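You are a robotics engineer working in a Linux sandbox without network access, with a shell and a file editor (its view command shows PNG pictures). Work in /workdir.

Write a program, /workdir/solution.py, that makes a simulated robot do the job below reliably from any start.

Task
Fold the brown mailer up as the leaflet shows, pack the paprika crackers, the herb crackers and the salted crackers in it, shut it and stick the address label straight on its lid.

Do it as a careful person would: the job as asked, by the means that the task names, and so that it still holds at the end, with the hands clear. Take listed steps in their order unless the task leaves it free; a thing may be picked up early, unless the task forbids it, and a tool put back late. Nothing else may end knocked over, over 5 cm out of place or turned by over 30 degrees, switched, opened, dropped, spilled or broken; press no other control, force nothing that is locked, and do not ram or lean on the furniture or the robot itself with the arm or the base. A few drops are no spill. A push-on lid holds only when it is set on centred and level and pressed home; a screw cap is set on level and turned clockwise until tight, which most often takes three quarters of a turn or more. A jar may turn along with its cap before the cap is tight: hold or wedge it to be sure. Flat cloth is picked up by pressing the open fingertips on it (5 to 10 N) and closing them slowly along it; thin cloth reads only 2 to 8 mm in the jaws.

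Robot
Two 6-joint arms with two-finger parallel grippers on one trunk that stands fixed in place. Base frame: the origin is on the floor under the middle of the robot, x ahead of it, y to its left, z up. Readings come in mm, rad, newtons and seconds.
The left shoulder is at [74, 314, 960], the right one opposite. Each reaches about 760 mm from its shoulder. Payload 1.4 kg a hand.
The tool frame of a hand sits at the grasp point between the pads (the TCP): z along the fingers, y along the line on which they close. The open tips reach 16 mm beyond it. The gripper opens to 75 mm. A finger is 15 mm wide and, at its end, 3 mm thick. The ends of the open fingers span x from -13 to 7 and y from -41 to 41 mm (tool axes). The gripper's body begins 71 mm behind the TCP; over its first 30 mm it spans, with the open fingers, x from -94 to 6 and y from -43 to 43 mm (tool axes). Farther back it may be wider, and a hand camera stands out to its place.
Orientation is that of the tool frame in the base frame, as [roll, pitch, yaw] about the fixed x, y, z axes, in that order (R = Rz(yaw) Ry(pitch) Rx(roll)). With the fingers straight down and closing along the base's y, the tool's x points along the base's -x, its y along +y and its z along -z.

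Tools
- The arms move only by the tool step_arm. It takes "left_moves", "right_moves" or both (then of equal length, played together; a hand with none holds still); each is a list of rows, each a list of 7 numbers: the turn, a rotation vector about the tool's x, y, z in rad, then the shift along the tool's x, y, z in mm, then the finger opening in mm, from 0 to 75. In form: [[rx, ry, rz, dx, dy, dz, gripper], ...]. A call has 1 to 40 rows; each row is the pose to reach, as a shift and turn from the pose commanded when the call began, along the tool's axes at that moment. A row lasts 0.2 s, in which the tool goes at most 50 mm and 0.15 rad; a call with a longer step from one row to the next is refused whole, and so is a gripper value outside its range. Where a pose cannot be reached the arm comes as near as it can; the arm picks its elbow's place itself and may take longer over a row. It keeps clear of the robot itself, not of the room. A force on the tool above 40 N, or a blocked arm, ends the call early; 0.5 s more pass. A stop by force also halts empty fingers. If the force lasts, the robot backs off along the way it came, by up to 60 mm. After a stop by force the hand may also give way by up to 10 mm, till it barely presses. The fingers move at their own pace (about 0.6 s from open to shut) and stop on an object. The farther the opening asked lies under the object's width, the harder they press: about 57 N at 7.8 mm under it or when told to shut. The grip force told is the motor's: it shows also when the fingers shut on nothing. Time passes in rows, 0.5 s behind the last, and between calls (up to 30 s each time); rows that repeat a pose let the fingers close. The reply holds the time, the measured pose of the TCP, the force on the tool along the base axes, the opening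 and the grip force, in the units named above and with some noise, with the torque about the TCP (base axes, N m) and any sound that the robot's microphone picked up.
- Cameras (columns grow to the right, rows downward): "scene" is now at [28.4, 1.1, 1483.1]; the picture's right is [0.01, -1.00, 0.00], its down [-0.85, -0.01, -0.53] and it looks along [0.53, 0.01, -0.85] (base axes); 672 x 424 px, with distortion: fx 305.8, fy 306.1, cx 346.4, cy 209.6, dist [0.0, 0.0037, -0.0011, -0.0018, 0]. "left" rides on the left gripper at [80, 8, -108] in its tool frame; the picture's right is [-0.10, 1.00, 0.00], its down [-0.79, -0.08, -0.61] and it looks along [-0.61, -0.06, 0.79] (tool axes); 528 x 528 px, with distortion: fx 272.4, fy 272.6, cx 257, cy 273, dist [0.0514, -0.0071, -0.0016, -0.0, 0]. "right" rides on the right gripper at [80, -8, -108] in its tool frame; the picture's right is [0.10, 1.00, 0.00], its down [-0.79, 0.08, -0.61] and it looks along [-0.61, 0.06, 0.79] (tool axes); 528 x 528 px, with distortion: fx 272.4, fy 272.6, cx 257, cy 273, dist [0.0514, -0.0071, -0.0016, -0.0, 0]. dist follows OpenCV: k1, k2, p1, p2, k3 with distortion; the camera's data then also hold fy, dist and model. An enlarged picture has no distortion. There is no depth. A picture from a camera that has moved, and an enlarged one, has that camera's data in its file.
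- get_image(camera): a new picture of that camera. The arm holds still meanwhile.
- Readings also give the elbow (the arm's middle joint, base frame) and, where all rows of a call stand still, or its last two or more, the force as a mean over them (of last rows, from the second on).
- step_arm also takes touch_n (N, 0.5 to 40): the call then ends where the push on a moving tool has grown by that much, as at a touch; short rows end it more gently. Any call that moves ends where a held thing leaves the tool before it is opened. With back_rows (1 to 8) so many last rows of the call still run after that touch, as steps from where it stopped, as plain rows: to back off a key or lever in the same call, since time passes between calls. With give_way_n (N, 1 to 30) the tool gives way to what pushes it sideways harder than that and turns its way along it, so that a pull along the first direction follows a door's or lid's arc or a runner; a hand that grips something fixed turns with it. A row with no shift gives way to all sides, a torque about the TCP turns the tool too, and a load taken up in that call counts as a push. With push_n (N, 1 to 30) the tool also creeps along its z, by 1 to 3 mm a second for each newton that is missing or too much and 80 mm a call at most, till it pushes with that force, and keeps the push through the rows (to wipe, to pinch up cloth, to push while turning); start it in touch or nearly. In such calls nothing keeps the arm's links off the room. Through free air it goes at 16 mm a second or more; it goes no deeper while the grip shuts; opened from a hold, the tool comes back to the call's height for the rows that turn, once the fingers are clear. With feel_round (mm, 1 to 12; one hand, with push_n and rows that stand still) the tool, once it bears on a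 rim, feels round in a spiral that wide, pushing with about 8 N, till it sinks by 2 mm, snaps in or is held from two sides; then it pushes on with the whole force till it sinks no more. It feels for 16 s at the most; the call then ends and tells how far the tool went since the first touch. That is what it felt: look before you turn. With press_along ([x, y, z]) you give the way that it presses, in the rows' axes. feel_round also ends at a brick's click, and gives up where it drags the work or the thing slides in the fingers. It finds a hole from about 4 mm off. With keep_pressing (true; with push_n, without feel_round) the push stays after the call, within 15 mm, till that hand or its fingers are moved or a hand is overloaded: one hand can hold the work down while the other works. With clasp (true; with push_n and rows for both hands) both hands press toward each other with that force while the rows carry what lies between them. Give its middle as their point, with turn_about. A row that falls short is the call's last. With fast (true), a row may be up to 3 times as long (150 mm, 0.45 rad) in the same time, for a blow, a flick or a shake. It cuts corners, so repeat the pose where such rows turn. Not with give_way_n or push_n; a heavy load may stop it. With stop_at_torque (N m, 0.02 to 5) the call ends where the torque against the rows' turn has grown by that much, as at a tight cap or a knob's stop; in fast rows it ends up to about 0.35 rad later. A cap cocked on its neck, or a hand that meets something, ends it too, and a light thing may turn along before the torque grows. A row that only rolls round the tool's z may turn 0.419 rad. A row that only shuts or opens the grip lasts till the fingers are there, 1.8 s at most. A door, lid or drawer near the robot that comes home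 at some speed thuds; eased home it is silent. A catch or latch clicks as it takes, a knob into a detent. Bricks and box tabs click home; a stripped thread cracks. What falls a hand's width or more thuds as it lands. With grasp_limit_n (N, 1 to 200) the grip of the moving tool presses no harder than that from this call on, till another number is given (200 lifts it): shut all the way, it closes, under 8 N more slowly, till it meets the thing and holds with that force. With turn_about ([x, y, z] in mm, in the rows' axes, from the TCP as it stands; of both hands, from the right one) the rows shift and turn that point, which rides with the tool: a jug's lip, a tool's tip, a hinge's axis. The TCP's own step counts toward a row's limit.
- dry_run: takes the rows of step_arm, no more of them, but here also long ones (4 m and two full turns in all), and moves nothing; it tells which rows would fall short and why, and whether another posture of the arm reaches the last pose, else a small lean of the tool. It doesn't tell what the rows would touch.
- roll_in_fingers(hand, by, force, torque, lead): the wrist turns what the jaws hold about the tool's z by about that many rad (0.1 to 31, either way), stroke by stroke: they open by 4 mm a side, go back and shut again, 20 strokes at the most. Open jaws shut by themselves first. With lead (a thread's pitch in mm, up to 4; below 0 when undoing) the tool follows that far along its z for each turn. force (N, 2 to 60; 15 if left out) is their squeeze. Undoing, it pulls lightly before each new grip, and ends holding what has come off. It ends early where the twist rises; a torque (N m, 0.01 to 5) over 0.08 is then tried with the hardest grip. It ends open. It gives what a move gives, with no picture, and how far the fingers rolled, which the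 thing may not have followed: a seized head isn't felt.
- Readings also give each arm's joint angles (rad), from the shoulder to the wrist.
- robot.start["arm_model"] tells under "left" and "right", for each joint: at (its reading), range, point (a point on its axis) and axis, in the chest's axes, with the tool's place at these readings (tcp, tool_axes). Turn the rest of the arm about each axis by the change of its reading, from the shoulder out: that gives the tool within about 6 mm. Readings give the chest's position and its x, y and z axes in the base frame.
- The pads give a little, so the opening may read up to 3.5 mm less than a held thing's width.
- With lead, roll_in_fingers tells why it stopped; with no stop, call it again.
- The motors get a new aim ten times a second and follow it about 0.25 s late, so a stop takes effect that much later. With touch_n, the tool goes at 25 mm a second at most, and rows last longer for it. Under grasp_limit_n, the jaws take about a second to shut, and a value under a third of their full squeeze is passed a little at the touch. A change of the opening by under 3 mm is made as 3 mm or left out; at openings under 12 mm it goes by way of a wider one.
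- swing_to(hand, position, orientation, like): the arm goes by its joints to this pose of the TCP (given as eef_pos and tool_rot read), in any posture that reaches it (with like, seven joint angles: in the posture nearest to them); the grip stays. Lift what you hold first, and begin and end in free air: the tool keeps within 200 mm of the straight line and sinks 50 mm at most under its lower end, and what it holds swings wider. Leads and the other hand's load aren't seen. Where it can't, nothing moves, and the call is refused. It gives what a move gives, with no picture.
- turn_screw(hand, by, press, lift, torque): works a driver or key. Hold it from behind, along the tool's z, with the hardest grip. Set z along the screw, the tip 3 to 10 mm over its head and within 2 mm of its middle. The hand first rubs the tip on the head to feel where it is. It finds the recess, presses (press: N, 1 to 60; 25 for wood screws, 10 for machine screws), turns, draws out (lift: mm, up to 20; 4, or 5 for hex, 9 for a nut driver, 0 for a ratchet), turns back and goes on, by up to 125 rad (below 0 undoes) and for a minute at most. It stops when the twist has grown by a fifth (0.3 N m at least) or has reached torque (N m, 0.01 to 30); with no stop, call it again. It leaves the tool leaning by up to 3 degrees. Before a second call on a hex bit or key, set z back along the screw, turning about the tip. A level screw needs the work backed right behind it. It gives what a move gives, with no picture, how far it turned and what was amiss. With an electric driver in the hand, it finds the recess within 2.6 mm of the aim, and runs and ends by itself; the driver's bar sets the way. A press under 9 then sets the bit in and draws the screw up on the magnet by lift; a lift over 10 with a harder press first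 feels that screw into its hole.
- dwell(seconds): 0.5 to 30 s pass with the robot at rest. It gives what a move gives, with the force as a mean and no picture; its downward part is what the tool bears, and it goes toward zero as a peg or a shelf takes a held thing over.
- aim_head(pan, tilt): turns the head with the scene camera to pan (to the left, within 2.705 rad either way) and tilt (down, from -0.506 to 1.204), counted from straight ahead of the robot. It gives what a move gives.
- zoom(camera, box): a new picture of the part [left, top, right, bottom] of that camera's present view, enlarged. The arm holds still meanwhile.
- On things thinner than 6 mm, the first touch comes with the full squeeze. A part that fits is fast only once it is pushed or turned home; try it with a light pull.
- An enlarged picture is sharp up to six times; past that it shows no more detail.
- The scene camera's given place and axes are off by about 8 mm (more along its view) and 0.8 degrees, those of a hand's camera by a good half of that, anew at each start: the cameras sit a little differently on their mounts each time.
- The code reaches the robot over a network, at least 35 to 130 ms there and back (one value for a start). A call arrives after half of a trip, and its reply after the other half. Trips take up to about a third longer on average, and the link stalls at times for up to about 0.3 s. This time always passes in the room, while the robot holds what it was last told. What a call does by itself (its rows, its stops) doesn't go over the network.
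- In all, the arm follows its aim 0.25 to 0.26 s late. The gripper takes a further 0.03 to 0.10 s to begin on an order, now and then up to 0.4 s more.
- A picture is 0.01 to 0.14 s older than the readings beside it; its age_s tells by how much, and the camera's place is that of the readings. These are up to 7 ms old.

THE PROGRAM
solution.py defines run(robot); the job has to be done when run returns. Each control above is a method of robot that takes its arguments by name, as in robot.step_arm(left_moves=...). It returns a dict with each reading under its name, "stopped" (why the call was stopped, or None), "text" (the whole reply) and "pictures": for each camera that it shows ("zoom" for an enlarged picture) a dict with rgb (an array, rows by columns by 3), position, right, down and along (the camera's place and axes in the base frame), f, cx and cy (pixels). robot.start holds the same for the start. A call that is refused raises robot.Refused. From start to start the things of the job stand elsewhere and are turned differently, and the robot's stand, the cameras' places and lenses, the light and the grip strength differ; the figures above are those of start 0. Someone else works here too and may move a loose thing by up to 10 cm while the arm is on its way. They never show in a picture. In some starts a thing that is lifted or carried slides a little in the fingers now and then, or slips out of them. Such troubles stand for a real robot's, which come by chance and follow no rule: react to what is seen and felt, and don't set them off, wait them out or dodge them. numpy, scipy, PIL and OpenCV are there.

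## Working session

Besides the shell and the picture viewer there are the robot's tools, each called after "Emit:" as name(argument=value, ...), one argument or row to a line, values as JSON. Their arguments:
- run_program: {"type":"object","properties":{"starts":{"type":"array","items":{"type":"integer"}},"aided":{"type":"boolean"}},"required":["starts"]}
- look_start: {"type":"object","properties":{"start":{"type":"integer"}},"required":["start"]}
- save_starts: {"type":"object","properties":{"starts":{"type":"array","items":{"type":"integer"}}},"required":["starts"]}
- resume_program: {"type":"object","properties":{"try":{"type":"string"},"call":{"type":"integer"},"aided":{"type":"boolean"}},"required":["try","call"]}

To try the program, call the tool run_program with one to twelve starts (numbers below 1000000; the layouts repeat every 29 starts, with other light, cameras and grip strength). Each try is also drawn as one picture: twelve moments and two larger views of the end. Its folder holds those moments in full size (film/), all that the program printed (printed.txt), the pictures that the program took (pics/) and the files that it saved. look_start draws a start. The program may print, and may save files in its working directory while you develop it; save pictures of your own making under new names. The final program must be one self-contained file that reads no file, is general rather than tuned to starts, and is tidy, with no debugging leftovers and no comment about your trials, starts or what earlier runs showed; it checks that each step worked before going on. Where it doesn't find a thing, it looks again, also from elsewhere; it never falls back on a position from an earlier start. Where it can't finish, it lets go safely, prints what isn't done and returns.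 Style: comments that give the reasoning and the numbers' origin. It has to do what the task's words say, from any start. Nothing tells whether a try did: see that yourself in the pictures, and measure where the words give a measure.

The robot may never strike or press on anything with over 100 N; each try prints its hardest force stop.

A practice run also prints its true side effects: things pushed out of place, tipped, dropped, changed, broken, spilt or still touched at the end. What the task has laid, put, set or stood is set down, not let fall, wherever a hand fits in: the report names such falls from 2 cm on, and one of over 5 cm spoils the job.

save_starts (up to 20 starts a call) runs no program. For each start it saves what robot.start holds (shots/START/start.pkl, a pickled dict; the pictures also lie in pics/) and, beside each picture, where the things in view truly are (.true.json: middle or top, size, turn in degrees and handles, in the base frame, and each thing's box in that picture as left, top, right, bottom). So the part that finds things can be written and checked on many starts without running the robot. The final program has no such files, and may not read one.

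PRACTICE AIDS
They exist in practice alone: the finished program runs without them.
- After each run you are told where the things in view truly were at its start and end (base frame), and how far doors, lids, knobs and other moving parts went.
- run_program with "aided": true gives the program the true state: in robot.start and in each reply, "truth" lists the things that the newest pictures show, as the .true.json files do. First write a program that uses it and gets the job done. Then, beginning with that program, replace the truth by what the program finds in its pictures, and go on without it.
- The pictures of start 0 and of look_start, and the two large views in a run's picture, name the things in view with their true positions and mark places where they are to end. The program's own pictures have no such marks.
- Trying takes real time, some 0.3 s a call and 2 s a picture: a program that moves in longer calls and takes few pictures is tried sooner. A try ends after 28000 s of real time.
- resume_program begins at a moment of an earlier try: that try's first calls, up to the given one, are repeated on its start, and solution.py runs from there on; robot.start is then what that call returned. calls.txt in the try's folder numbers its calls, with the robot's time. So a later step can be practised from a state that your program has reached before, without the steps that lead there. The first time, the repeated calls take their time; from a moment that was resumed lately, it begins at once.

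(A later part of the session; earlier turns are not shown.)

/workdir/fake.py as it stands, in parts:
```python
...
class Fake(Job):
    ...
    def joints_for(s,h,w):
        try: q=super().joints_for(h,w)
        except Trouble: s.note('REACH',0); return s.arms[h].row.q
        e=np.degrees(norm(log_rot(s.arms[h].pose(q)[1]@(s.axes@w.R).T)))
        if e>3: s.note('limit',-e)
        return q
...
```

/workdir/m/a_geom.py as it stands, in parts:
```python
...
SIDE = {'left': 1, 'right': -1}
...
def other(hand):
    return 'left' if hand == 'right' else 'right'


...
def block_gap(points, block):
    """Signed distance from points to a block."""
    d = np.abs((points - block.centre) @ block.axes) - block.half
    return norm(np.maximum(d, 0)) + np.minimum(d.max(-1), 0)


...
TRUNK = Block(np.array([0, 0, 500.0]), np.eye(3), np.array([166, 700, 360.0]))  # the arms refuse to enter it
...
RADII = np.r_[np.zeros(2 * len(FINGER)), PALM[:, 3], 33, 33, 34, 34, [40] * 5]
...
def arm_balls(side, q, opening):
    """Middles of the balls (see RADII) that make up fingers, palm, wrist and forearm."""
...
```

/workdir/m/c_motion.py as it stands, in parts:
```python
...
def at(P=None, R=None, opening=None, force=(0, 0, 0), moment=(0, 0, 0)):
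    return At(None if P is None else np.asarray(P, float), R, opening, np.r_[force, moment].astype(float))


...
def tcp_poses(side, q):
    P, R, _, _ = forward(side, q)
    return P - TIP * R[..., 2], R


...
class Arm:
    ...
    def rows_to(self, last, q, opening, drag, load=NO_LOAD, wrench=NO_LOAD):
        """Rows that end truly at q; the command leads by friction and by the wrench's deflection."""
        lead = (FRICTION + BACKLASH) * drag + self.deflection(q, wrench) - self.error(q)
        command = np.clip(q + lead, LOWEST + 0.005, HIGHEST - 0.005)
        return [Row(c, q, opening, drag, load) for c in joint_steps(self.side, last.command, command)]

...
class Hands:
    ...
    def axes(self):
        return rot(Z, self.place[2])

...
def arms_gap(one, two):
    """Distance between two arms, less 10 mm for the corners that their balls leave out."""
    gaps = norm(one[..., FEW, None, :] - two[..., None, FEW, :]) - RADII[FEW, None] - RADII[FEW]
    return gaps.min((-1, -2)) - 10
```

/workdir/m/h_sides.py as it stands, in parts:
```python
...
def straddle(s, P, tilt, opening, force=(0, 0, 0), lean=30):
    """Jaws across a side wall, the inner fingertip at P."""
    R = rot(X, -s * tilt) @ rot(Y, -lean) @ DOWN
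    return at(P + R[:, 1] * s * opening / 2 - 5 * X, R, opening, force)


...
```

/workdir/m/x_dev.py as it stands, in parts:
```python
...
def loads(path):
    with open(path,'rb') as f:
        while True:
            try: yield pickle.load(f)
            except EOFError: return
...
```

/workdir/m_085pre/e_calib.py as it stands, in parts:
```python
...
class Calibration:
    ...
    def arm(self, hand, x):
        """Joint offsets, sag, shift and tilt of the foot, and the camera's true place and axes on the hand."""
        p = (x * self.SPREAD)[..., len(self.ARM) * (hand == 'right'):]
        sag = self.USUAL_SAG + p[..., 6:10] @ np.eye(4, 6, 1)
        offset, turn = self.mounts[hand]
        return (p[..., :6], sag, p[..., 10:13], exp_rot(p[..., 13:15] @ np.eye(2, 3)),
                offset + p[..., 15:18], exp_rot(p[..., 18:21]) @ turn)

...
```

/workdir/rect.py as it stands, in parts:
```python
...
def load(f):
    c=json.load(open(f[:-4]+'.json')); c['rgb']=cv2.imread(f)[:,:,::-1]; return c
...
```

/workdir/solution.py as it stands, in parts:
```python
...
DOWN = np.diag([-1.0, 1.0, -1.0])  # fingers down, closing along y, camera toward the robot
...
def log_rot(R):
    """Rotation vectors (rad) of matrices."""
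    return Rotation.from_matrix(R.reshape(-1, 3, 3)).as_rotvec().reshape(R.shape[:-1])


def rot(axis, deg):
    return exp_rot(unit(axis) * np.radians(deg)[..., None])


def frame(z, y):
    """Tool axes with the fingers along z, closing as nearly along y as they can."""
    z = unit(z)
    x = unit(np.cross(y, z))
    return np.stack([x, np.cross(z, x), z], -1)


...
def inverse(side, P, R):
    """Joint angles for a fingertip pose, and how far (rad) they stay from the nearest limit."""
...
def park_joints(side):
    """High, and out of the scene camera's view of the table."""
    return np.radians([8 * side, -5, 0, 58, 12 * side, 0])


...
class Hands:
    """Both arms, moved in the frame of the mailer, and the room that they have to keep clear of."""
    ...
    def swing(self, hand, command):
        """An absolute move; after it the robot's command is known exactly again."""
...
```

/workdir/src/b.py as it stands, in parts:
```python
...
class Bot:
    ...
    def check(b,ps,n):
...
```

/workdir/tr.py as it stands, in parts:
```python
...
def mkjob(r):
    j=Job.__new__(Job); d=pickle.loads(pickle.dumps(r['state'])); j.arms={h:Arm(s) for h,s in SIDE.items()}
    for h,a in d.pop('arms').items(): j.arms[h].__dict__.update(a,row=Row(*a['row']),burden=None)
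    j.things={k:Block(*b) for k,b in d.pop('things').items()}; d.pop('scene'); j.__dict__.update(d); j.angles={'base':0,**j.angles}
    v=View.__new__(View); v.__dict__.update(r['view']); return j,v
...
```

```bash
cd /workdir; cat m/d_vision.py; cat m/j_track.py
```

```text
# ------------------------------------------------------------------ pictures

TABLE_Z = 740.0  # a usual worktop; calibration refines it


class View:
    """A picture with its camera's place P and axes R (right, down, along)."""

    def __init__(self, picture):
        self.rgb = picture['rgb']
        self.P = np.array(picture['position'], float)
        self.R = Rotation.from_matrix(np.stack([picture[k] for k in ('right', 'down', 'along')], 1)).as_matrix()
        self.focal = np.array([picture['f'], picture.get('fy', picture['f'])])
        self.middle = np.array([picture['cx'], picture['cy']])
        self.dist = picture.get('dist')
        self.size = np.array(self.rgb.shape[1::-1])

    def project(self, points, P=None, R=None):
        d = (points - (self.P if P is None else P)) @ (self.R if R is None else R)
        depth = np.maximum(d[..., 2], 1e-3)
        x, y = d[..., 0] / depth, d[..., 1] / depth
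        if self.dist is not None:
            k1, k2, p1, p2, k3 = self.dist
            r2 = np.minimum(x * x + y * y, 3)  # the polynomial means nothing outside the picture
            gain = 1 + k1 * r2 + k2 * r2 ** 2 + k3 * r2 ** 3
            x, y = (x * gain + 2 * p1 * x * y + p2 * (r2 + 2 * x * x),
                    y * gain + p1 * (r2 + 2 * y * y) + 2 * p2 * x * y)
        return np.stack([x, y], -1) * self.focal + self.middle

    def sees(self, pixels, margin=3):
        return ((pixels >= margin) & (pixels < self.size - margin)).all(-1)

    def logs(self, blur=0.7):
        """Logarithms of the colours: their differences do not depend on how bright the light is."""
        return np.log(cv2.GaussianBlur(self.rgb.astype(np.float32), (0, 0), blur) + 4)


def sample(image, pixels):
    """An image read at a 2-d array of pixel positions; NaN outside it."""
    pixels = np.clip(pixels, -1e4, 1e4).astype(np.float32)
    return cv2.remap(image, pixels[..., 0], pixels[..., 1], cv2.INTER_LINEAR, borderValue=(np.nan,) * 3)


class TopView:
    """An image of the scene camera's redrawn as seen from straight above, true at one height."""

    def __init__(self, view, image, height, middle=(520, 0), half=(380, 640), mm=3.0):
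        self.corner, self.mm = np.subtract(middle[:2], half), mm
        x, y = np.mgrid[0:2 * half[0]:mm, 0:2 * half[1]:mm] + self.corner[:, None, None]
        self.x, self.y = x, y
        self.image = sample(image, view.project(np.dstack([x, y, np.full_like(x, height)])))

    def match(self, outline, turns, hole=None, band=12):
        """Where the image is highest just inside an outline and lowest just outside it: x, y, turn; the contrast."""
        image, best = np.nan_to_num(self.image), (None, -np.inf)
        width = int(band / self.mm)
        for turn in turns:
            shapes = [shape @ rot(Z, turn)[:2, :2].T / self.mm for shape in (outline, hole) if shape is not None]
            low = shapes[0].min(0) - width - 1
            mask = np.zeros((shapes[0].max(0) + width + 2 - low).astype(int), np.uint8)
            for shape, value in zip(shapes, (1, 0)):
                cv2.fillPoly(mask, [np.round((shape - low)[:, ::-1] * 16).astype(np.int32)], value, shift=4)
            brush = np.ones((2 * width + 1,) * 2, np.uint8)
            inside, outside = mask - cv2.erode(mask, brush), cv2.dilate(mask, brush) - mask
            pattern = (inside / inside.sum() - outside / outside.sum()).astype(np.float32)
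            _, score, _, spot = cv2.minMaxLoc(cv2.matchTemplate(image, pattern, cv2.TM_CCORR))
            if score > best[1]:
                best = np.r_[self.corner + (spot[::-1] - low) * self.mm, turn], score
        return best


def centred(length, width):
    return np.array(rectangle(-length / 2, length / 2, -width / 2, width / 2))


def find_blank(view, table_z):
    """The card's red is about twice its blue, the table's about the same as its blue."""
    logs = view.logs()
    top = TopView(view, np.clip(logs[..., 0] - logs[..., 2], 0, 0.7), table_z, mm=4.0)
    place, contrast = top.match(BLANK, range(-45, 46, 2))
    return place if contrast > 0.2 else None


def find_table_edge(view, table_z):
    """The top is brighter than its front face: find the last line right across at which it gets brighter."""
    top = TopView(view, view.logs(0.5).min(-1), table_z, (350, 0), (170, 450), 1.0)
    rise = np.nanpercentile(top.image[6:] - top.image[:-6], 30, axis=1)
    peaks = np.nonzero((rise[1:-1] > 0.03) & (rise[1:-1] >= rise[:-2]) & (rise[1:-1] > rise[2:]))[0]
    return top.x[peaks[-1] + 4, 0] if len(peaks) else None


TRAY = np.array([260.0, 170, 22])  # as high as the boxes on it
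FEEDER = np.array([118.0, 120, 75])
FEEDER_BEHIND = 43.0  # from the label's middle to the feeder's
LABEL = np.array([80.0, 60])
CRACKERS = np.array([74.0, 42, 18])


def darkness(view):
    """1 for black and for strong colours, 0 for the table."""
    weakest = view.logs().min(-1)
    return np.clip((np.percentile(weakest, 90) - weakest - 0.3) / 0.5, 0, 1).astype(np.float32)


def find_tray(view, table_z, edge_x):
    top = TopView(view, darkness(view), table_z + 10, mm=4.0)
    top.image[top.x < edge_x] = 0
    place, contrast = top.match(centred(*TRAY[:2]), range(-90, 90, 3))
    return place if contrast > 0.5 else None


def find_feeder(view, table_z, edge_x):
    """The place of the white label that sticks out of the black feeder, to some millimetres."""
    top = TopView(view, darkness(view), table_z + FEEDER[2])
    top.image[top.x < edge_x] = 0
    place, contrast = top.match(centred(*FEEDER[:2]) + [FEEDER_BEHIND, 0], range(-40, 41, 3), centred(*LABEL))
    return place if contrast > 0.35 else None


def fit_rectangle(view, image, place, size, height, reach=10):
    """Move a level rectangle till its sides lie where the image falls off outward; and the share that do."""
    rim, out = edge_points(centred(*size), 4)
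    for reach in (reach, 5, 2.5):
        steps = np.arange(-reach - 1, reach + 1.01, 0.25)
        line = (rim[:, None] + steps[:, None] * out[:, None]) @ rot(Z, place[2]).T + [*place[:2], height]
        values = np.nan_to_num(sample(image, view.project(line)))
        fall = values[:, :-8] - values[:, 8:]
        found = fall.max(1) > 0.4 * np.percentile(fall.max(1), 75)
        offset = steps[4:-4][fall.argmax(1)][found]
        slopes = np.c_[out[:, :2], np.radians(np.cross(rim, out)[:, 2])][found]
        step, left, _ = newton_step(lambda x: np.c_[x @ slopes.T - offset, x * 0.01], 3, reach / 5)
        place = place + np.r_[rot(Z, place[2])[:2, :2] @ step[:2], step[2]]
    return place, np.sum(np.abs(left[:-3]) < 1) / len(rim)


def cracker_colour(view, name):
    """How strongly each pixel shows this box's colour; the brown card stays under 0.1."""
    red, green, blue = np.moveaxis(np.log(np.exp(view.logs()) + 12), -1, 0)  # the 12 calms the dark tray's noise
    return {'paprika': red - green - 0.6 * np.maximum(green - blue, 0) - 0.15,
            'herb': green - np.maximum(red, blue), 'salted': blue - red}[name].astype(np.float32)


def find_crackers(view, name, top_z, edge_x, **area):
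    """Place and turn (of the long side) of a box that lies flat with its top at top_z; None if there is none."""
    top = TopView(view, cracker_colour(view, name), top_z, mm=1.0, **area)
    mask = ((top.image > 0.25) & (top.x > edge_x)).astype(np.uint8)
    mask = cv2.morphologyEx(cv2.morphologyEx(mask, cv2.MORPH_OPEN, np.ones((2, 2))), cv2.MORPH_CLOSE, np.ones((9, 9)))
    blobs = [cv2.convexHull(c) for c in cv2.findContours(mask, cv2.RETR_EXTERNAL, cv2.CHAIN_APPROX_NONE)[0]]
    blobs = [blob for blob in blobs if 0.5 < cv2.contourArea(blob) / CRACKERS[0] / CRACKERS[1] < 1.9]
    if not blobs:
        return None
    hull = max(blobs, key=cv2.contourArea)[:, 0, ::-1] + top.corner - 0.5
    # The sides that face the camera widen the blob, so its two far edges place the box.
    toward = (view.P[:2] - hull.mean(0)) * CRACKERS[2] / (view.P[2] - top_z)
    best = None
    for turn in np.arange(-90, 90, 1.0):
        axes = rot(Z, turn)[:2, :2]
        local, side = hull @ axes, toward @ axes
        excess = np.ptp(local, axis=0) - CRACKERS[:2]
        misfit = np.abs(excess - np.clip(excess, 0, np.abs(side))).sum() + 0.3 * excess.sum()
        middle = np.where(side < 0, local.max(0) - CRACKERS[:2] / 2, local.min(0) + CRACKERS[:2] / 2)
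        if best is None or misfit < best[0]:
            best = misfit, np.r_[axes @ middle, turn]
    return best[1]


# ------------------------------------------------------------------ following the mailer

# A state of the mailer is its place (x, y, turn) followed by the angles of its panels.
ORDER = list(PANELS)
PARENT = [ORDER.index(panel.parent or 'base') for panel in PANELS.values()]
OUTLINES = [np.pad(panel.outline, ((0, 0), (0, 1))) for panel in PANELS.values()]
PANEL_MAP = np.full((600, 600), -1, np.int8)  # which panel lies at each millimetre of the blank, counted from -300
for index, outline in enumerate(OUTLINES):
    cv2.fillPoly(PANEL_MAP, [np.round(outline[:, 1::-1] + 300).astype(np.int32)], index)
# From, to and step of the angles at which panels are sought; a step moves their far end by some 5 mm.
FOLDS = {'base': (0, 50, 1.5), 'front': (0, 106, 4), 'back': (0, 95, 1.5), 'lid': (-10, 93, 2), 'tuck': (-10, 116, 4),
         'ear': (0, 111, 4), 'outer': (0, 95, 3), 'top': (0, 95, 5), 'inner': (0, 111, 5), 'wing': (-15, 176, 5)}


def panel_at(points):
    cells = np.clip(points + 300.5, 0, 599).astype(np.int16)
    return PANEL_MAP[cells[..., 0], cells[..., 1]]


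def make_rims():
    """Points on the panels' edges: the point, its outward normal, its panel, and whether it lies on a crease."""
    rims = []
    for index, panel in enumerate(PANELS.values()):
        for P, out in zip(*edge_points(panel.outline, 6)):
            beyond = panel_at(P + 1.5 * out)
            if index and (beyond <= index or PARENT[beyond] != index):  # a crease belongs to the outer panel
                rims.append((P, out, index, beyond == PARENT[index]))
    return [np.array(column) for column in zip(*rims)]


EDGE, EDGE_NORMAL, EDGE_PANEL, ON_CREASE = make_rims()


def hanging_on(index):
    """A panel and all that turn with it."""
    found = [index]
    for k in range(index + 1, len(ORDER)):
        found += [k] * (PARENT[k] in found)
    return found


class Sight:
    """A picture of the scene camera's, and how well states of the mailer fit it."""

    def __init__(self, view, hands):
        self.view, self.table_z = view, hands.table_z
        logs = view.logs()
        # The table is the brightest thing; the card's red exceeds its blue by 0.65 more than the table's does.
        brown, weakest = logs[..., 0] - logs[..., 2], logs.min(-1)
        card = np.clip((brown - np.median(brown[weakest > np.percentile(weakest, 80)]) - 0.36) / 0.2, -1, 1)
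        # Nothing is known where an arm may hide the card, or where the shelf under the table has its colour.
        arms = np.zeros(card.shape, np.uint8)
        for hand, arm in hands.arms.items():
            balls = arm.balls(hands.true_joints(hand), hands.width(hand))
            depths = (balls - view.P) @ view.R[:, 2]
            for pixel, radius in zip(view.project(balls), (RADII + 22) * view.focal[0] / depths):
                cv2.circle(arms, tuple(np.clip(pixel, -9999, 9999).astype(int).tolist()), int(radius), 1, -1)
        hidden = cv2.morphologyEx(arms * (card < 0), cv2.MORPH_OPEN, np.ones((4, 4)))
        hidden = cv2.dilate(hidden, np.ones((7, 7)))
        floor = np.array(rectangle(hands.edge_x - 150, hands.edge_x - 5, -700, 700))
        below = cv2.fillPoly(np.zeros_like(arms), [view.project(np.c_[floor, [self.table_z] * 4]).astype(np.int32)], 1)
        self.card = np.where(hidden | below, np.nan, card).astype(np.float32)
        self.coarse = cv2.resize(np.nan_to_num(self.card), None, fx=0.25, fy=0.25, interpolation=cv2.INTER_AREA)
        # The squared slopes of the brightness tell how much of an edge there is in any direction.
        dy, dx = np.gradient(logs.mean(-1))
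        self.slopes = cv2.GaussianBlur(np.dstack([dx * dx, 2 * dx * dy, dy * dy]), (0, 0), 1.0)
        self.slopes[np.isnan(self.card)] = np.nan

    def poses(self, states):
        """Turn and shift of each panel in the room, for each of the states."""
        poses = folded(dict(zip(ORDER, states.T[3:]))).values()
        turn = rot(Z, states[:, 2])[:, None]
        origin = np.c_[states[:, :2], np.full(len(states), self.table_z)][:, None]
        return turn @ np.stack([R for R, _ in poses], 1), origin + apply(turn, np.stack([t for _, t in poses], 1))

    def edges(self, states, chosen):
        """Of the chosen edge points: pixel, normal, how far the card's thickness reaches, length (all in pixels),
        and what lies just beyond them: nothing (0), more card (1), or card in front (2)."""
        R, t = self.poses(states)
        Re, view = R[:, EDGE_PANEL[chosen]], self.view
        P = apply(Re, EDGE[chosen]) + t[:, EDGE_PANEL[chosen]]
        pixels, outward = view.project(P), apply(Re, EDGE_NORMAL[chosen])
        along = view.project(P + np.cross(Re[..., 2], outward)) - pixels
        out = unit(along[..., ::-1] * [-1, 1] + 1e-9)
        out *= np.sign(((view.project(P + outward) - pixels) * out).sum(-1) + 1e-9)[..., None]
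        scale = view.focal[0] / ((P - view.P) @ view.R[:, 2])
        thick = CARD / 2 * np.where(ON_CREASE[chosen], scale, np.abs(((view.project(P + Re[..., 2]) - pixels) * out).sum(-1)))
        # Follow the line of sight that passes 2.5 mm outside the edge, in each panel's own frame.
        ray = (P + 2.5 * out @ view.R[:, :2].T - view.P).astype(np.float32)[:, None] @ R.astype(np.float32)
        eye = ((view.P - t)[..., None, :] @ R).astype(np.float32)
        share = -eye[..., 2] / (ray[..., 2] + 1e-6)
        met = panel_at(eye[..., :2] + share[..., None] * ray[..., :2]) == np.arange(len(ORDER))[:, None]
        nearest = np.where(met, share, 9).min(1)
        return pixels, out, thick, 6 * norm(along), (nearest < 9) + 1 * (nearest < 0.9965)

    def evidence(self, pixels, out, thick, beyond, width):
        """From 0 to 1: an outline shows as the end of the card's colour, an edge over more card as any sharp line."""
        inside, outside = (sample(self.card, pixels + (thick + k)[..., None] * out) for k in (-width, width))
        squares = np.stack([out[..., 0] ** 2, out[..., 0] * out[..., 1], out[..., 1] ** 2], -1)
        sharp = np.sqrt(np.abs((sample(self.slopes, pixels) * squares).sum(-1)))
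        return np.select([beyond == 0, beyond == 1], [(inside - outside) / 2, sharp / (sharp + 0.05)], np.nan)

    def silhouettes(self, states):
        R, t = self.poses(states)
        corners = [np.round(self.view.project(outline @ transposed(R[:, k]) + t[:, k, None]) * 4 - 6).astype(np.int32)
                   for k, outline in enumerate(OUTLINES)]
        masks = np.zeros((len(states),) + self.coarse.shape, np.uint8)
        for k, mask in enumerate(masks):
            for outline in corners:
                cv2.fillPoly(mask, [outline[k]], 1, shift=4)
        return masks

    def scores(self, states, panels=None):
        """Card-coloured area that the states cover, plus the length of these panels' edges that show.
        If all panels count, edges that fall on one line share what that line is worth."""
        chosen = slice(None) if panels is None else np.isin(EDGE_PANEL, panels)
        pixels, out, thick, length, beyond = self.edges(states, chosen)
        shown = self.evidence(pixels, out, thick, beyond, 3) - np.where(ON_CREASE[chosen], 0.25, 0.4)
        if panels is None:
            apart = pixels[:, None] - pixels[:, :, None]
            across = np.abs((apart * out[:, :, None]).sum(-1))
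            same = (across < 5) & (norm(apart) ** 2 - across ** 2 < length[:, None] ** 2 / 4) & (shown > 0)[:, None]
            shown /= np.maximum(1, (same & (np.abs(out @ transposed(out)) > 0.9)).sum(-1) * (shown > 0))
        return (self.silhouettes(states) * self.coarse).sum((1, 2)) * 0.6 + np.nansum(shown * length, 1)

    def scan(self, state, name, belief, trust):
        """Try one panel at all its angles; to leave the believed one, it has to score more by `trust`."""
        index = ORDER.index(name)
        angles = np.r_[state[3 + index], np.arange(*FOLDS[name.split()[-1]])]
        states = np.tile(state, (len(angles), 1))
        states[:, 3 + index] = angles
        doubt = trust * np.minimum(1, np.abs(angles - belief) / 25)
        rough = self.scores(states, hanging_on(index)) - doubt
        peaks = (rough >= np.roll(rough, 1)) & (rough >= np.roll(rough, -1)) & (rough > rough[0] - 80)
        best = [0] + [k for k in np.argsort(-rough) if peaks[k] and abs(angles[k] - angles[0]) > 3][:3]
        return states[best[np.argmax(self.scores(states[best]) - doubt[best])]] if best[1:] else state

    def fit(self, belief, trust):
        """`trust` tells for the panels that can move how much their believed angle counts."""
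        tried = [self.refine(belief, trust, (20, 12, 6, 3))]
        # Scans at a wrong place mislead, so the second round begins at the believed angles again.
        for afresh in (False, True, False):
            state = before = np.r_[tried[-1][:3], belief[3:]] if afresh else tried[-1]
            for name in trust:
                state = self.scan(state, name, belief[3 + ORDER.index(name)], trust[name])
            if not afresh and (state == before).all():
                break
            tried.append(self.refine(state, trust, (12, 6, 3)))
        doubt = np.minimum(1, np.abs(tried - belief)[:, 3:] / 25) @ [trust.get(name, 0) for name in ORDER]
        return tried[np.argmax(self.scores(np.array(tried)) - doubt)]

    def refine(self, state, loose, reaches):
        """Pull the visible edges onto those found near them; the `loose` panels may be some degrees off."""
        start, spread = state, np.r_[8, 8, 4, [6 if name in loose else 1 for name in ORDER]]
        for reach in reaches:
            pixels, out, thick, length, beyond = (value[0] for value in self.edges(state[None], slice(None)))
            steps = np.arange(-reach - 1, reach + 1.01, 0.5)
            seen = self.evidence(pixels[:, None] + steps[:, None] * out[:, None], out[:, None], thick[:, None],
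                                 beyond[:, None], 1.5)
            best = np.argmax(np.nan_to_num(seen) * np.exp(-0.5 * (steps / reach / 1.5) ** 2), 1)
            peak = seen[np.arange(len(seen)), best]
            found = (peak > np.where(ON_CREASE, 0.3, 0.4)) & (np.abs(steps[best]) <= reach)
            near = np.maximum(0, np.nan_to_num(seen - 0.8 * peak[:, None])) * (np.abs(steps - steps[best, None]) <= 3)
            target = (pixels + out * ((near @ steps) / (near.sum(1) + 1e-9))[:, None])[found]
            weight = np.where(beyond == 0, 1, np.where(ON_CREASE, 0.3, 0.6))[found]

            def misses(x):
                R, t = self.poses(state + x)
                there = self.view.project(apply(R[:, EDGE_PANEL[found]], EDGE[found]) + t[:, EDGE_PANEL[found]])
                return np.c_[((there - target) * out[found]).sum(-1) * weight, 5 * (state + x - start) / spread]
            state = state + newton_step(misses, len(state), reach / 3, len(state))[0]
        return state

    def share_seen(self, state):
        """How much of the outline that is in view lies on the card's edge."""
        pixels, out, thick, length, beyond = self.edges(state[None], slice(None))
        seen = self.evidence(pixels, out, thick, beyond, 3)
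        counted = (beyond == 0) & np.isfinite(seen)
        return length[counted & (seen > 0.4)].sum() / (length[counted].sum() + 30)

    def search(self, state, name, angles):
        """From far off: for each of these angles of one panel, the state at the place that fits best."""
        height, width = self.coarse.shape
        image = np.pad(self.coarse, ((height // 2,) * 2, (width // 2,) * 2))
        P, view, found = np.r_[state[:2], self.table_z + 20], self.view, []
        for angle in angles:
            states = state + np.arange(-48, 49, 4)[:, None] * (np.arange(len(state)) == 2)
            states[:, 3 + ORDER.index(name)] = angle
            peaks = [cv2.minMaxLoc(cv2.matchTemplate(image, mask.astype(np.float32), cv2.TM_CCORR))
                     for mask in self.silhouettes(states)]
            best = np.argmax([peak[1] for peak in peaks])
            pixel = view.project(P) + 4 * np.subtract(peaks[best][3], (width // 2, height // 2))
            ray = view.R @ np.r_[(pixel - view.middle) / view.focal, 1]
            found.append(np.r_[(view.P + ray * (P[2] - view.P[2]) / ray[2])[:2], states[best, 2:]])
        return np.array(found)
```

```bash
cd /workdir; ls runs | tail -20; cat seg.sh tr.py ld.py q1.py; cat fake.py
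```

```text
084_start0
084_start1
084_start10
084_start13
084_start2
084_start3
084_start4
084_start5
085_start30
085_start31
085_start32
085_start34
085_start35
085_start36
085_start37
085_start38
085_start39
085_start40
085_start41
085_start43
# seg.sh folder from-pattern [lines]
awk -v p="$2" -v n=${3:-30} 'index($0,p)&&!f{f=1} f&&c++<n' runs/$1/log.txt | cut -c1-230
exec(open('/workdir/ld.py').read())
class R0: Refused=KeyError
def mkjob(r):
    j=Job.__new__(Job); d=pickle.loads(pickle.dumps(r['state'])); j.arms={h:Arm(s) for h,s in SIDE.items()}
    for h,a in d.pop('arms').items(): j.arms[h].__dict__.update(a,row=Row(*a['row']),burden=None)
    j.things={k:Block(*b) for k,b in d.pop('things').items()}; d.pop('scene'); j.__dict__.update(d); j.angles={'base':0,**j.angles}
    v=View.__new__(View); v.__dict__.update(r['view']); return j,v
def truth(r,j):
    a={**j.angles,**r['true'][1]}; return np.r_[r['true'][0],[a[k] for k in ORDER]]
def belief(j): return np.r_[j.place,[j.angles[k] for k in ORDER]]
def draw(s,st,txt=''):
    im=s.view.rgb.copy(); im[np.isnan(s.card)]//=2; im=cv2.resize(im,None,fx=1,fy=1)
    p,out,th,ln,b=(v[0] for v in s.edges(st[None],slice(None)))
    for q,k,c in zip(p+out*(th*(b==0))[:,None],b,ON_CREASE):
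        if k<2: cv2.circle(im,tuple(np.round(q*4).astype(int).tolist()),5,(255,0,0) if k==0 else (0,255,255) if c else (0,255,0),-1,cv2.LINE_AA,2)
    cv2.putText(im,txt,(5,15),0,0.5,(0,0,255),2); return im
def short(k): return ''.join(w[0] for w in k.split()) if ' ' in k else k[0].upper() if k!='base' else 'P'
def recs(f): return [r for r in loads(f'/workdir/runs/{f}/data.pkl') if r['kind']=='look' and r['true'][0] is not None]
FULL={'front':'front wall','back':'back wall','lid':'lid','tuck':'tuck flap'}
for _h in SIDE: FULL.update({f'{_h} {b}':f'{_h} {a}' for a,b in (('outer wall','outer'),('wall top','top'),('inner wall','inner'),('front ear','front ear'),('back ear','back ear'),('lid wing','wing'))})
import pickle,glob,time,sys,os
for f in sorted(glob.glob('/workdir/m/[a-w]_*.py')): exec(compile(open(f).read(),f,'exec'))
np.set_printoptions(precision=1,suppress=True,linewidth=190)
STARTS=[0,1,2,3,4,5,6,7,8,10,13,14]
def cal(s): return pickle.load(open(f'/workdir/runs/079_start{s}/cal.pkl','rb'))
def pic(o): return list(o['reply']['pictures'].values())[0]
def mont(ims,cols,name='a'):
    h=max(i.shape[0] for i in ims); w=max(i.shape[1] for i in ims); ims=[np.pad(i if i.ndim==3 else np.dstack([i]*3),((0,h-i.shape[0]),(0,w-i.shape[1]),(0,0))) for i in ims]
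    ims+=[0*ims[0]]*(-len(ims)%cols); cv2.imwrite(f'/workdir/pics/{name}.png',np.vstack([np.hstack(ims[i:i+cols]) for i in range(0,len(ims),cols)])[...,::-1].astype(np.uint8))
def loads(path):
    with open(path,'rb') as f:
        while True:
            try: yield pickle.load(f)
            except EOFError: return
src=open('fake.py').read(); exec(src[:src.index('for k in (range(15)')])
def variant(grip,far):
    def roll_over(job, hand):
        if hand == job.lead and grip: twist_flap(job, hand, hand + ' wing', grip, far, back=job.angles['back'])
        stand_flap_up(job, hand); (fold_top if job.rolled else fold_top_and_front)(job, hand); fold_inner_down(job, hand); seat(job, hand)
    return roll_over
for k in map(int,sys.argv[1:]):
    j=Fake(R0(k)); j.setup(k); j.angles.update(front=85,back=61); j.place[0]=430; j.place[2]=0
    for h in SIDE: j.angles.update({h+' front ear':76,h+' back ear':76,h+' outer':28})
    j.angles[j.lead+' wing']=12
    for grip,far in ((None,0),((62,112,50),-24),((62,114,25),-20)):
        roll_over=variant(grip,far); o=[]
        for side in SIDE:
            def reh(job): job.release(); take_front(job,side); roll_first(job,side)
            j.out=[]; x=best_place(j,reh); o.append('%s %d %s %s'%(side,x[1],x[0],''.join(j.out)))
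        print(k,j.lead,grip,far,' | '.join(o),flush=True)
exec(open('ld.py').read())
import json,traceback
EDGE=dict(zip(range(15),[335,285,335,285,285,285,335,285,235,335,235,285,285,335,335]))
LAB=[(492,-350,-90),(424,-404,-94),(420,-218,-96),(426,-414,-91),(426,-313,-87),(442,-450,-90),(455,-264,-96),(401,-464,-95),(392,-450,-90),(443,-384,-73),(378,-371,-82),(411,-412,-89),(386,-326,-77),(481,-458,-88),(422,-237,-91)]
BL=[(451,-2,13),(408,-48,-3),(477,116,8),(434,-57,4),(426,41,-11),(450,-120,0),(477,101,15),(409,-101,22),(393,-52,4),(451,20,-8),(350,-6,4),(387,-7,13),(426,37,7),(455,-81,-6),(468,118,5)]
class R0:
    Refused=KeyError
    def __init__(s,k): s.start=pickle.load(open(f'shots/{k}/start.pkl','rb'))
_cheap=cheapest
class Fake(Job):
    def setup(s,k):
        T=json.load(open(glob.glob(f'shots/{k}/pics/*scene*.true.json')[0])); T=T if isinstance(T,list) else T.get('things',T)
        s.bx={t['name'].split()[0]:np.array([*t['centre'][:2],744,t['yaw']]) for t in T if 'crackers' in t['name']}
        s.place=np.array(BL[k],float); s.edge_x=EDGE[k]; s.lab=np.array(LAB[k])+[0,0,90.]; s.eyes=True; s.t=0; s.out=[]; s.mm=0; s.progress=1
        d=s.bx['salted']-s.bx['paprika']; s.things['tray']=Block(np.r_[s.bx['herb'][:2],751],rot(Z,np.degrees(np.arctan2(d[1],d[0]))),TRAY/2); s.locate_feeder(s.lab)
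        s.things['leaflet']=Block(np.array([(s.card()@s.axes.T+s.origin)[:,0].max()+145,s.place[1],890]),np.eye(3),np.array([100,240,150]))
        for h,a in s.arms.items(): a.rest_at(park_joints(a.side),75)
        s.lead=choose_lead(s)
    def look(s,*d): s.t+=.7
    def expect_grip(s,*a): s.heard+='click'
    def expect_at(s,*a): pass
    def stays_put(s): return True
    def snap(s,k): pass
    def overview(s): pass
    def locate_tray(s): pass
    def check_packed(s): pass
    def find_label_on_lid(s): s.ll=getattr(s,'ll',0)+1; return s.place if s.ll>1 else None
    def find_box(s,n): return s.bx[n]
    def find_box_below(s,n,b): return b
    def find_label(s): return s.lab
    def carry(s,*a): super().carry(*a); s.out.append('->(%d,%d,%d)'%tuple(s.place))
    def joints_for(s,h,w):
        try: q=super().joints_for(h,w)
        except Trouble: s.note('REACH',0); return s.arms[h].row.q
        e=np.degrees(norm(log_rot(s.arms[h].pose(q)[1]@(s.axes@w.R).T)))
        if e>3: s.note('limit',-e)
        return q
    def note(s,what,v):
        f=[x.name for x in traceback.extract_stack() if x.filename[-10:] in('g_walls.py','h_sides.py','/i_pack.py') and x.name not in('take','let_go','bring','bring_and','<lambda>','bear','work')]
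        k=what+'@'+(f[-1] if f else '?'); s.worst[k]=min(s.worst.get(k,99),v)
    def send(s,rows,opt):
        s.heard+='click'; n=len(next(iter(rows.values()))); s.t+=.2*n+.6; B={}
        for h,a in s.arms.items():
            r=rows.get(h,[a.row]*n); B[h]=a.balls(np.array([x.q for x in r]),[x.opening for x in r]); a.row=r[-1]
            if h in rows:
                for k,bl in dict(s.things,trunk=TRUNK).items():
                    g=(block_gap(B[h],bl)-RADII).min()
                    if g<(15 if k=='trunk' else 4) and not (k=='tray' and len(s.rolled)==2) : s.note(k,g)
                g=(np.where(NEAR_TIP,99,block_gap(B[h],Block(np.array([s.edge_x+400,0,700]),np.eye(3),np.array([400,900,40]))))-RADII).min()
                if g<3: s.note('table',g)
        g=arms_gap(B['left'],B['right']).min()
        if g<3: s.note('arms',g)
_pull=pull_closer
def pull_closer(job,box): _pull(job,box); box[0]-=np.clip(box[0]-535,40,130)-14; job.out.append('PULL')
def cheapest(job,r,p):
    x=_cheap(job,r,p); job.cost=x[1]; return x
_bp=best_place
def best_place(job,work,places=None):
    x=_bp(job,work,places)
    if x[1]>60 or os.environ.get("ALL"):
        r=Rehearsal(job); work(r); pl=x[0]; A=rot(Z,pl[2]); O=np.r_[pl[:2],740]; o=[]; BB={}
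        for h in SIDE:
            idx=[i for i,m in enumerate(r.moments) if h in m]; W=[r.moments[i][h] for i in idx]
            if not W: continue
            q,room=job.arms[h].solve(O+np.array([w.P for w in W])@A.T,A@np.array([w.R for w in W])); i=room.argmin(); m=np.minimum(q[i]-LOWEST,HIGHEST-q[i])
            if room[i]<.2: o.append('%s:j%s=%.2f@%d/%d'%(h[0],m.argmin() if m.min()<=room[i]+1e-6 else 'E',room[i],idx[i],len(r.moments)))
            B=job.arms[h].balls(q,[w.opening for w in W]); BB[h]=dict(zip(idx,B))
            for k,bl in dict(job.things,trunk=TRUNK).items():
                g=(block_gap(B,bl)-RADII).min(1)
                if g.min()<14: o.append('%s:%s=%d@%d'%(h[0],k,g.min(),idx[g.argmin()]))
        if len(BB)==2:
            g={i:arms_gap(BB['left'][i],BB['right'][i]) for i in BB['left'] if i in BB['right']}
            if g and min(g.values())<5: o.append('arms=%d@%d'%(min(g.values()),min(g,key=g.get)))
        for ang in (job.angles,r.angles):
          for k,bl in job.things.items():
            g=block_gap(card_points(ang)@A.T+O,bl).min()
            if g<10: o.append('card:%s=%d'%(k,g))
        job.out.append('[%d %s]'%(x[1],' '.join(dict.fromkeys(o))))
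    return x
for k in (range(15) if len(sys.argv)<2 else map(int,sys.argv[1:])):
    j=Fake(R0(k)); j.setup(k); print('== layout',k,BL[k],'edge',EDGE[k],'label',LAB[k]); c0=time.process_time()
    for it in range(int(os.environ.get("N",22))):
        if j.progress>=len(j.steps()): break
        name,work,_=j.steps()[j.progress]; j.worst={}; j.out=[]; t=j.t; c=time.process_time(); work(j); j.progress+=bool(j.steps()[j.progress][2])
        if j.out or j.worst: print('  %-12s %3ds+%2d'%(' '.join(w[:5] for w in name.split() if w!='the')[:16],j.t-t,time.process_time()-c),*j.out,*['%s=%d'%x for x in j.worst.items()])
    print('  total %d s + cpu %d'%(j.t,time.process_time()-c0))
```

```bash
cd /workdir; grep -n "out of reach" runs/085_start*/log.txt | cut -c1-330 | head -30; ls runs/085_start32; grep -c . runs/085_start32/calls.txt; tail -5 runs/085_start32/calls.txt | cut -c1-400
```

```text
runs/085_start30/log.txt:310:351 700s put_label_on/stick_label x12 R(-45,-21,72) e(0,0,0) F(0,0,-1) w8.4 addre(2,-18,60|-80,4)   right hand out of reach, approached as far as the arm can
runs/085_start30/log.txt:311:TROUBLE stick the label on the arm was stopped: a pose is out of reach
runs/085_start30/log.txt:314:356 708s recover/let_go x8 R(-45,-21,72) e(0,0,0) F(0,0,-1) w8.4    right hand out of reach, approached as far as the arm can
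runs/085_start32/log.txt:168:202 439s roll_over/seat x9 L(-3,94,19) e(0,0,0) F(-2,1,26) w9.2 li=99 lt=81 heard: click, click  left hand out of reach, approached as far as the arm can
runs/085_start32/log.txt:169:TROUBLE roll side wall 2 over the arm was stopped: a pose is out of reach
runs/085_start32/log.txt:170:204 441s recover/let_go x7 L(-12,104,4) e(0,0,0) F(-1,1,18) w32.9    left hand out of reach, approached as far as the arm can
runs/085_start35/log.txt:29:    if s.gauge is not None: log('%d %.0fs %s x%d'%(s.robot.n,s.reply['time'],where(),n),*o,s.changes(),s.heard[h0:],'STOP '+s.reply['stopped'][:90] if s.reply['stopped'] else '',*[k for k in s.reply if 'out of reach' in k])
runs/085_start36/log.txt:175:208 446s roll_over/seat x10 L(-8,94,9) e(0,0,0) F(0,0,18) w9.2 lt=83 li=97 heard: click, click  left hand out of reach, approached as far as the arm can
runs/085_start36/log.txt:176:TROUBLE roll side wall 2 over the arm was stopped: a pose is out of reach
calls.txt
check.pkl
data.pkl
film
film.png
key.txt
log.txt
pics
printed.txt
solution.py
survey.pkl
242
238 606.1 s zoom
239 610.2 s zoom
240 613.9 s zoom
241 619.1 s zoom
242 622.4 s zoom
```

```bash
cd /workdir; bash seg.sh 085_start32 "roll side wall 1" 60
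```

```text
===== roll side wall 1 over call 164 t 335 wall 899 [ 372.3 -121.7    9.8]
carry right [ 372.3 -121.7    9.8] -> [370.  -11.7  15. ]
165 344s carry/carry x9 R(-59,-46,31) e(3,-1,1) F(-1,0,1) w2.2 off(3,-1,0) tilt 0  
166 345s roll_first/bear x6 R(-59,-46,31) e(2,-3,-2) F(-3,-3,13) w2.2   
167 LOOK roll_side/roll_first 3.1s sh0.96  moved [ 4.2  0.7 -0.3] err [0.4 1.2 0.1] B 54>54(55)
168 352s pull_lid_upright/move x13 L(138,141,156) e(3,-2,-2) F(-1,0,0) w70.3 off(0,0,0) tilt 0  
169 355s roll_first/pull_lid_upright x12 L(81,72,119) e(3,0,-2) F(2,0,0) w2.2 B=75 lw=4  
170 357s roll_first/pull_lid_upright x7 L(50,72,121) e(10,2,-4) F(3,-1,7) w2.2 ro=28  
171 359s roll_first/let_go x7 R(-67,-71,74) e(0,1,0) F(0,0,-2) w30.3 F=72  
172 364s stand_flap_up/move x16 R(-5,-224,75) e(-1,-1,-1) F(-1,0,0) w0.0 B=86  
173 365s roll_over/stand_flap_up x4 R(-5,-196,30) e(-2,0,0) F(1,-1,0) w0.0   
174 367s roll_over/stand_flap_up x9 R(-5,-121,87) e(2,-3,0) F(1,-2,0) w55.9 rfe=88 ro=88 rt=4 rbe=89  
175 371s roll_over/fold_top_and_front x15 R(-56,-82,71) e(2,-3,4) F(1,-3,0) w71.0 F=68 rfe=91 rt=14 ri=11  
176 373s roll_over/fold_top_and_front x5 R(-32,-78,67) e(-8,-1,-5) F(-3,-2,1) w62.2 F=83 rt=38  
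177 375s roll_over/fold_top_and_front x10 R(-32,-66,51) e(-7,-6,-4) F(-2,-1,2) w53.3 F=87 rt=98  
178 379s roll_over/fold_top_and_front x14 R(-5,-82,50) e(-9,-3,-6) F(-2,0,2) w58.1 F=84 rt=93 ri=17  
179 382s roll_over/fold_inner_down x9 R(-5,-90,19) e(-1,0,1) F(-2,-1,8) w24.1 ri=65  
180 384s roll_over/seat x9 R(-5,-94,17) e(-1,-1,4) F(-1,0,3) w8.9 rt=70 ri=109  
181 386s roll_over/seat x9 R(-5,-94,10) e(-3,-3,2) F(-2,-1,19) w9.2 rt=80 ri=100 heard: click, click 
182 390s roll_over/seat x12 R(-5,-94,85) e(0,-1,0) F(0,0,-1) w36.3   
183 392s roll_over/seat x9 R(-10,-93,68) e(0,1,-1) F(-1,0,0) w0.0   
184 395s roll_over/seat x11 R(-10,-93,59) e(-2,0,-1) F(-1,0,19) w0.0 rt=94 ri=86  
185 397s roll_over/seat x8 R(-10,-93,99) e(-1,1,1) F(0,0,0) w0.0   
===== roll side wall 2 over call 185 t 397 wall 1095 [374.2 -11.   14.7]
186 LOOK _run_code/roll_side 0.7s sh0.85  moved [-0.3  0.   1.1] err [0.1 1.2 0.2] lo 33>27(35) lw 14>14(4)
187 402s approach/move x8 R(-33,-95,82) e(-2,-5,-3) F(-1,0,0) w40.0   
188 404s take_side/take x8 R(-8,-95,28) e(1,-1,-1) F(-1,0,2) w8.9   
189 407s roll_side/let_go x8 L(57,132,173) e(-1,0,2) F(0,0,-2) w40.3 lw=10  
190 410s roll_side/move x12 L(134,374,340) e(-2,1,1) F(1,0,-2) w40.3   
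carry right [373.9 -10.9  15.8] -> [380.  -40.9  10. ]
191 412s carry/carry x3 R(-8,-95,28) e(0,-1,1) F(1,0,0) w8.9 off(-2,0,0) tilt 0  
192 414s roll_second/bear x6 R(-8,-95,28) e(-3,-2,-1) F(-1,1,9) w8.9 off(-5,0,0) tilt 0  
193 LOOK roll_side/roll_second 1.8s sh0.91  moved [-2.8 -0.4  0.2] err [1.6 0.8 0.6] lo 27>25(35)
194 419s push_wing_back/move x10 L(15,130,122) e(-2,0,-1) F(0,0,1) w0.0 off(-2,-1,-1) tilt 0  
195 423s roll_over/push_wing_back x13 L(25,132,122) e(2,1,2) F(-1,0,-1) w0.0 lw=-2  
196 425s stand_flap_up/move x5 L(-5,224,75) e(0,3,-3) F(0,0,2) w0.0   
197 427s roll_over/stand_flap_up x4 L(-5,196,30) e(0,0,-1) F(-1,0,0) w0.0 lo=25  
198 429s roll_over/stand_flap_up x9 L(-5,121,87) e(-2,2,-3) F(0,2,1) w55.9 lfe=89 lo=89  
199 432s roll_over/fold_top x10 L(-5,79,50) e(-3,8,-5) F(-1,2,3) w55.9 li=12 lt=99 lbe=90  
200 435s roll_over/fold_inner_down x9 L(-5,89,19) e(3,-3,3) F(1,0,3) w24.8 li=59  
201 437s roll_over/seat x9 L(-5,94,17) e(2,-2,6) F(0,0,1) w8.9 li=109 lt=70  
202 439s roll_over/seat x9 L(-3,94,19) e(0,0,0) F(-2,1,26) w9.2 li=99 lt=81 heard: click, click  left hand out of reach, approached as far as the arm can
TROUBLE roll side wall 2 over the arm was stopped: a pose is out of reach
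204 441s recover/let_go x7 L(-12,104,4) e(0,0,0) F(-1,1,18) w32.9    left hand out of reach, approached as far as the arm can
205 443s recover/let_go x7 R(-38,-97,90) e(-27,-10,-19) F(0,0,-1) w32.6 off(-3,-4,-3) tilt 0  
206 445s recover/move x8 R(-41,-344,341) e(7,-1,-7) F(-1,0,-1) w32.6 F=89 B=89  
208 450s park/move x12 L(99,416,340) e(12,2,-23) F(-1,0,-2) w8.9 B=16 off(128,327,2) tilt 16  
214 LOOK _run_code/recover 39.4s sh0.01 WIDE moved [0. 0. 0.] err [ -58.6 -339.8   -4.4] B 0>0(13) li 63>63(98) lt 38>38(81) lfe 77>77(89) lo 50>50(89) F 87>87(89) rfe 90>90(89) lbe 78>78(89) ro 89>89(89) rt 89>89(91) ri 89>89(87)
===== roll side wall 2 over call 214 t 450 wall 1428 [377.2 -41.3  10.2]
219 LOOK _run_code/roll_side 21.2s sh0.13 WIDE moved [0. 0. 0.] err [ -58.6 -339.8   -4.4] B 0>0(13) li 63>63(98) lt 38>38(81) lfe 77>77(89) lo 50>50(89) lbe 78>78(89)
TROUBLE roll side wall 2 over the mailer is not to be made out
225 LOOK _run_code/recover 37.4s sh0.03 WIDE moved [0. 0. 0.] err [ -58.6 -339.8   -4.4] B 0>0(13) li 63>63(98) lt 38>38(81) lfe 77>77(89) lo 50>50(89) F 87>87(89) rfe 90>90(89) lbe 78>78(89) ro 89>89(89) rt 89>89(91) ri 89>89(87)
===== roll side wall 2 over call 225 t 450 wall 1705 [377.2 -41.3  10.2]
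230 LOOK _run_code/roll_side 17.6s sh0.10 WIDE moved [0. 0. 0.] err [ -58.6 -339.8   -4.4] B 0>0(13) li 63>63(98) lt 38>38(81) lfe 77>77(89) lo 50>50(89) lbe 78>78(89)
TROUBLE roll side wall 2 over the mailer is not to be made out
236 LOOK _run_code/recover 36.2s sh0.02 WIDE moved [0. 0. 0.] err [ -58.6 -339.8   -4.4] B 0>0(13) li 63>63(98) lt 38>38(81) lfe 77>77(89) lo 50>50(89) F 87>87(89) rfe 90>90(89) lbe 78>78(89) ro 89>89(89) rt 89>89(91) ri 89>89(87)
===== roll side wall 2 over call 236 t 450 wall 1941 [377.2 -41.3  10.2]
241 LOOK _run_code/roll_side 18.0s sh0.03 WIDE moved [0. 0. 0.] err [ -58.6 -339.8   -4.4] B 0>0(13) li 63>63(98) lt 38>38(81) lfe 77>77(89) lo 50>50(89) lbe 78>78(89)
TROUBLE roll side wall 2 over the mailer is not to be made out
```

```bash
cd /workdir; cat > q2.py <<'E'
exec(open('tr.py').read())
def ck(f,name):
    for n,nm,d,T in loads(f'runs/{f}/check.pkl'):
        if nm==name: return d
for f,pl in (('085_start32',None),('085_start36',None),('085_start30',None),('085_start37',None),('085_start38',None),('085_start39',None),('085_start40',None),('085_start41',None),('085_start34',None),('085_start31',None)):
  for r in loads(f'runs/{f}/data.pkl'):
    if r['kind']=='look' and 'roll_second' in r['where']:
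        j,v=mkjob(r); j.place=r['got'][0]; helper,=j.rolled; hand=other(helper); s=SIDE[hand]; arm=j.arms[hand]
        R=straddle(s,np.zeros(3),0,20).R
        o=[]
        for N in (0,16):
            way=at([-5,s*94,10],R,7,-N*Z); q=j.joints_for(hand,way)
            c=arm.rows_to(arm.row,q,7,np.zeros(6),way.load,(way.load.reshape(2,3)@j.axes.T).ravel())[-1].command
            B=arm_balls(s,c,7); P,Rr=tcp_poses(s,c); h=j.arms[helper]
            g=block_gap(B,TRUNK)-RADII
            o.append('N%d q%s tcp%s trunk %.0f(%d) arms %.0f'%(N,np.degrees(c).round(),P.round(),g.min(),g.argmin(),arms_gap(B,arm_balls(-s,h.row.command,h.row.opening))))
        print(f[-2:],hand,j.place,*o); break
E
python3 q2.py
```

```text
32 left [377.2 -41.3  10.2] N0 q[-46.  32.  28.  14.  23. -52.] tcp[343.  55. 762.] trunk 42(76) arms 50 N16 q[-46.  36.  31.  19.  19. -52.] tcp[298.  86. 727.] trunk 9(76) arms 76
36 left [380.1 -38.8  10. ] N0 q[-48.  31.  28.  10.  26. -52.] tcp[353.  37. 770.] trunk 46(76) arms 39 N16 q[-48.  36.  31.  14.  22. -52.] tcp[310.  68. 732.] trunk 14(76) arms 57
30 left [443.9  -6.6  15.5] N0 q[-39.  35.  22.  11.  24. -48.] tcp[411.  65. 771.] trunk 107(76) arms 53 N16 q[-39.  40.  24.  16.  20. -49.] tcp[361.  92. 727.] trunk 69(76) arms 66
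37 right [419.6 -65.3 -19.7] N0 q[ 32.  24.  41.   2. -22.  49.] tcp[ 376. -138.  771.] trunk 76(76) arms 53 N16 q[ 32.  28.  43.   7. -18.  49.] tcp[ 326. -157.  737.] trunk 38(76) arms 68
38 right [456.1  -4.7 -20.4] N0 q[ 36.  38.  18.  21. -26.  48.] tcp[ 408. -103.  761.] trunk 112(76) arms 40 N16 q[ 36.  43.  20.  25. -22.  48.] tcp[ 355. -128.  721.] trunk 73(76) arms 62
39 right [450.6  15.2 -22.2] N0 q[ 40.  38.  17.  20. -25.  55.] tcp[402. -65. 765.] trunk 105(76) arms 51 N16 q[ 40.  42.  19.  23. -21.  55.] tcp[355. -89. 723.] trunk 70(76) arms 71
40 left [424.5  -4.5  21.4] N0 q[-40.  34.  24.  19.  26. -59.] tcp[377.  85. 762.] trunk 84(76) arms 43 N16 q[-40.  39.  26.  23.  22. -59.] tcp[331. 109. 727.] trunk 49(76) arms 66
41 right [397.8  78.4 -10. ] N0 q[ 48.  39.  15.  19. -26.  52.] tcp[373. -15. 765.] trunk 69(76) arms 50 N16 q[ 48.  44.  18.  24. -22.  52.] tcp[327. -49. 722.] trunk 36(76) arms 69
34 left [ 407.1 -115.9   10.3] N0 q[-51.  44.   5.  23.  24. -58.] tcp[375. -39. 767.] trunk 72(76) arms 55 N16 q[-51.  49.   8.  27.  20. -58.] tcp[331.  -3. 716.] trunk 40(76) arms 72
31 right [429.2 181.5  -5.1] N0 q[ 53.  58. -23.  34. -25.  55.] tcp[416. 108. 777.] trunk 109(76) arms 43 N16 q[ 53.  63. -20.  39. -22.  55.] tcp[372.  66. 708.] trunk 77(76) arms 51
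```

```bash
cd /workdir; cp -r m m_085; cat > probe.py <<'E'
import pickle
def run(robot):
    out=[]; H=Hands(robot)
    for hand in SIDE: H.swing(hand,park_joints(SIDE[hand]))
    rng=np.random.default_rng(0)
    for hand,s in SIDE.items():
        P0,R0=tcp_poses(s,park_joints(s)); k=0
        while k<70:
            R=rot(Z,rng.uniform(-30,30))@rot(X,-s*rng.uniform(-10,45))@rot(Y,-rng.uniform(-25,62))@rot(Z,rng.choice([0,0,0,90,-90])+rng.uniform(-20,20))@DOWN
            if k%7==6: R=rot(Z,rng.uniform(-20,20))@rot(Y,rng.uniform(25,60))@frame(X,Z)
            y=s*rng.uniform(-80,250); z=rng.uniform(715,860)
            xs=np.arange(520,150,-3.); P=np.c_[xs,np.full(len(xs),y),np.full(len(xs),z)]
            q,room=inverse(s,P,R); g=(block_gap(arm_balls(s,q,7),TRUNK)-RADII).min(1)
            i=np.argmax(g<50)
            if g[i]>=50 or i+30>len(xs) or room[i:i+30].min()<0.05: continue
            q=q[i:i+30]; Pt,Rt=tcp_poses(s,q); k+=1
            rows=np.c_[log_rot(R0.T@Rt),(Pt-P0)@R0,np.full(len(q),7.)].tolist()
            try: r=robot.dry_run(**{hand+'_moves':rows}); out.append((s,q,r['text']))
            except robot.Refused as e: out.append((s,q,'REF '+str(e)))
    pickle.dump(out,open('probe.pkl','wb')); print(out[0][2]); print(out[1][2])
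E
cat m/[a-c]_*.py probe.py > solution.py; echo "TABLE_Z=740" >> solution.py; python3 -c "exec(open('solution.py').read())"
```

```text
(no output)
```

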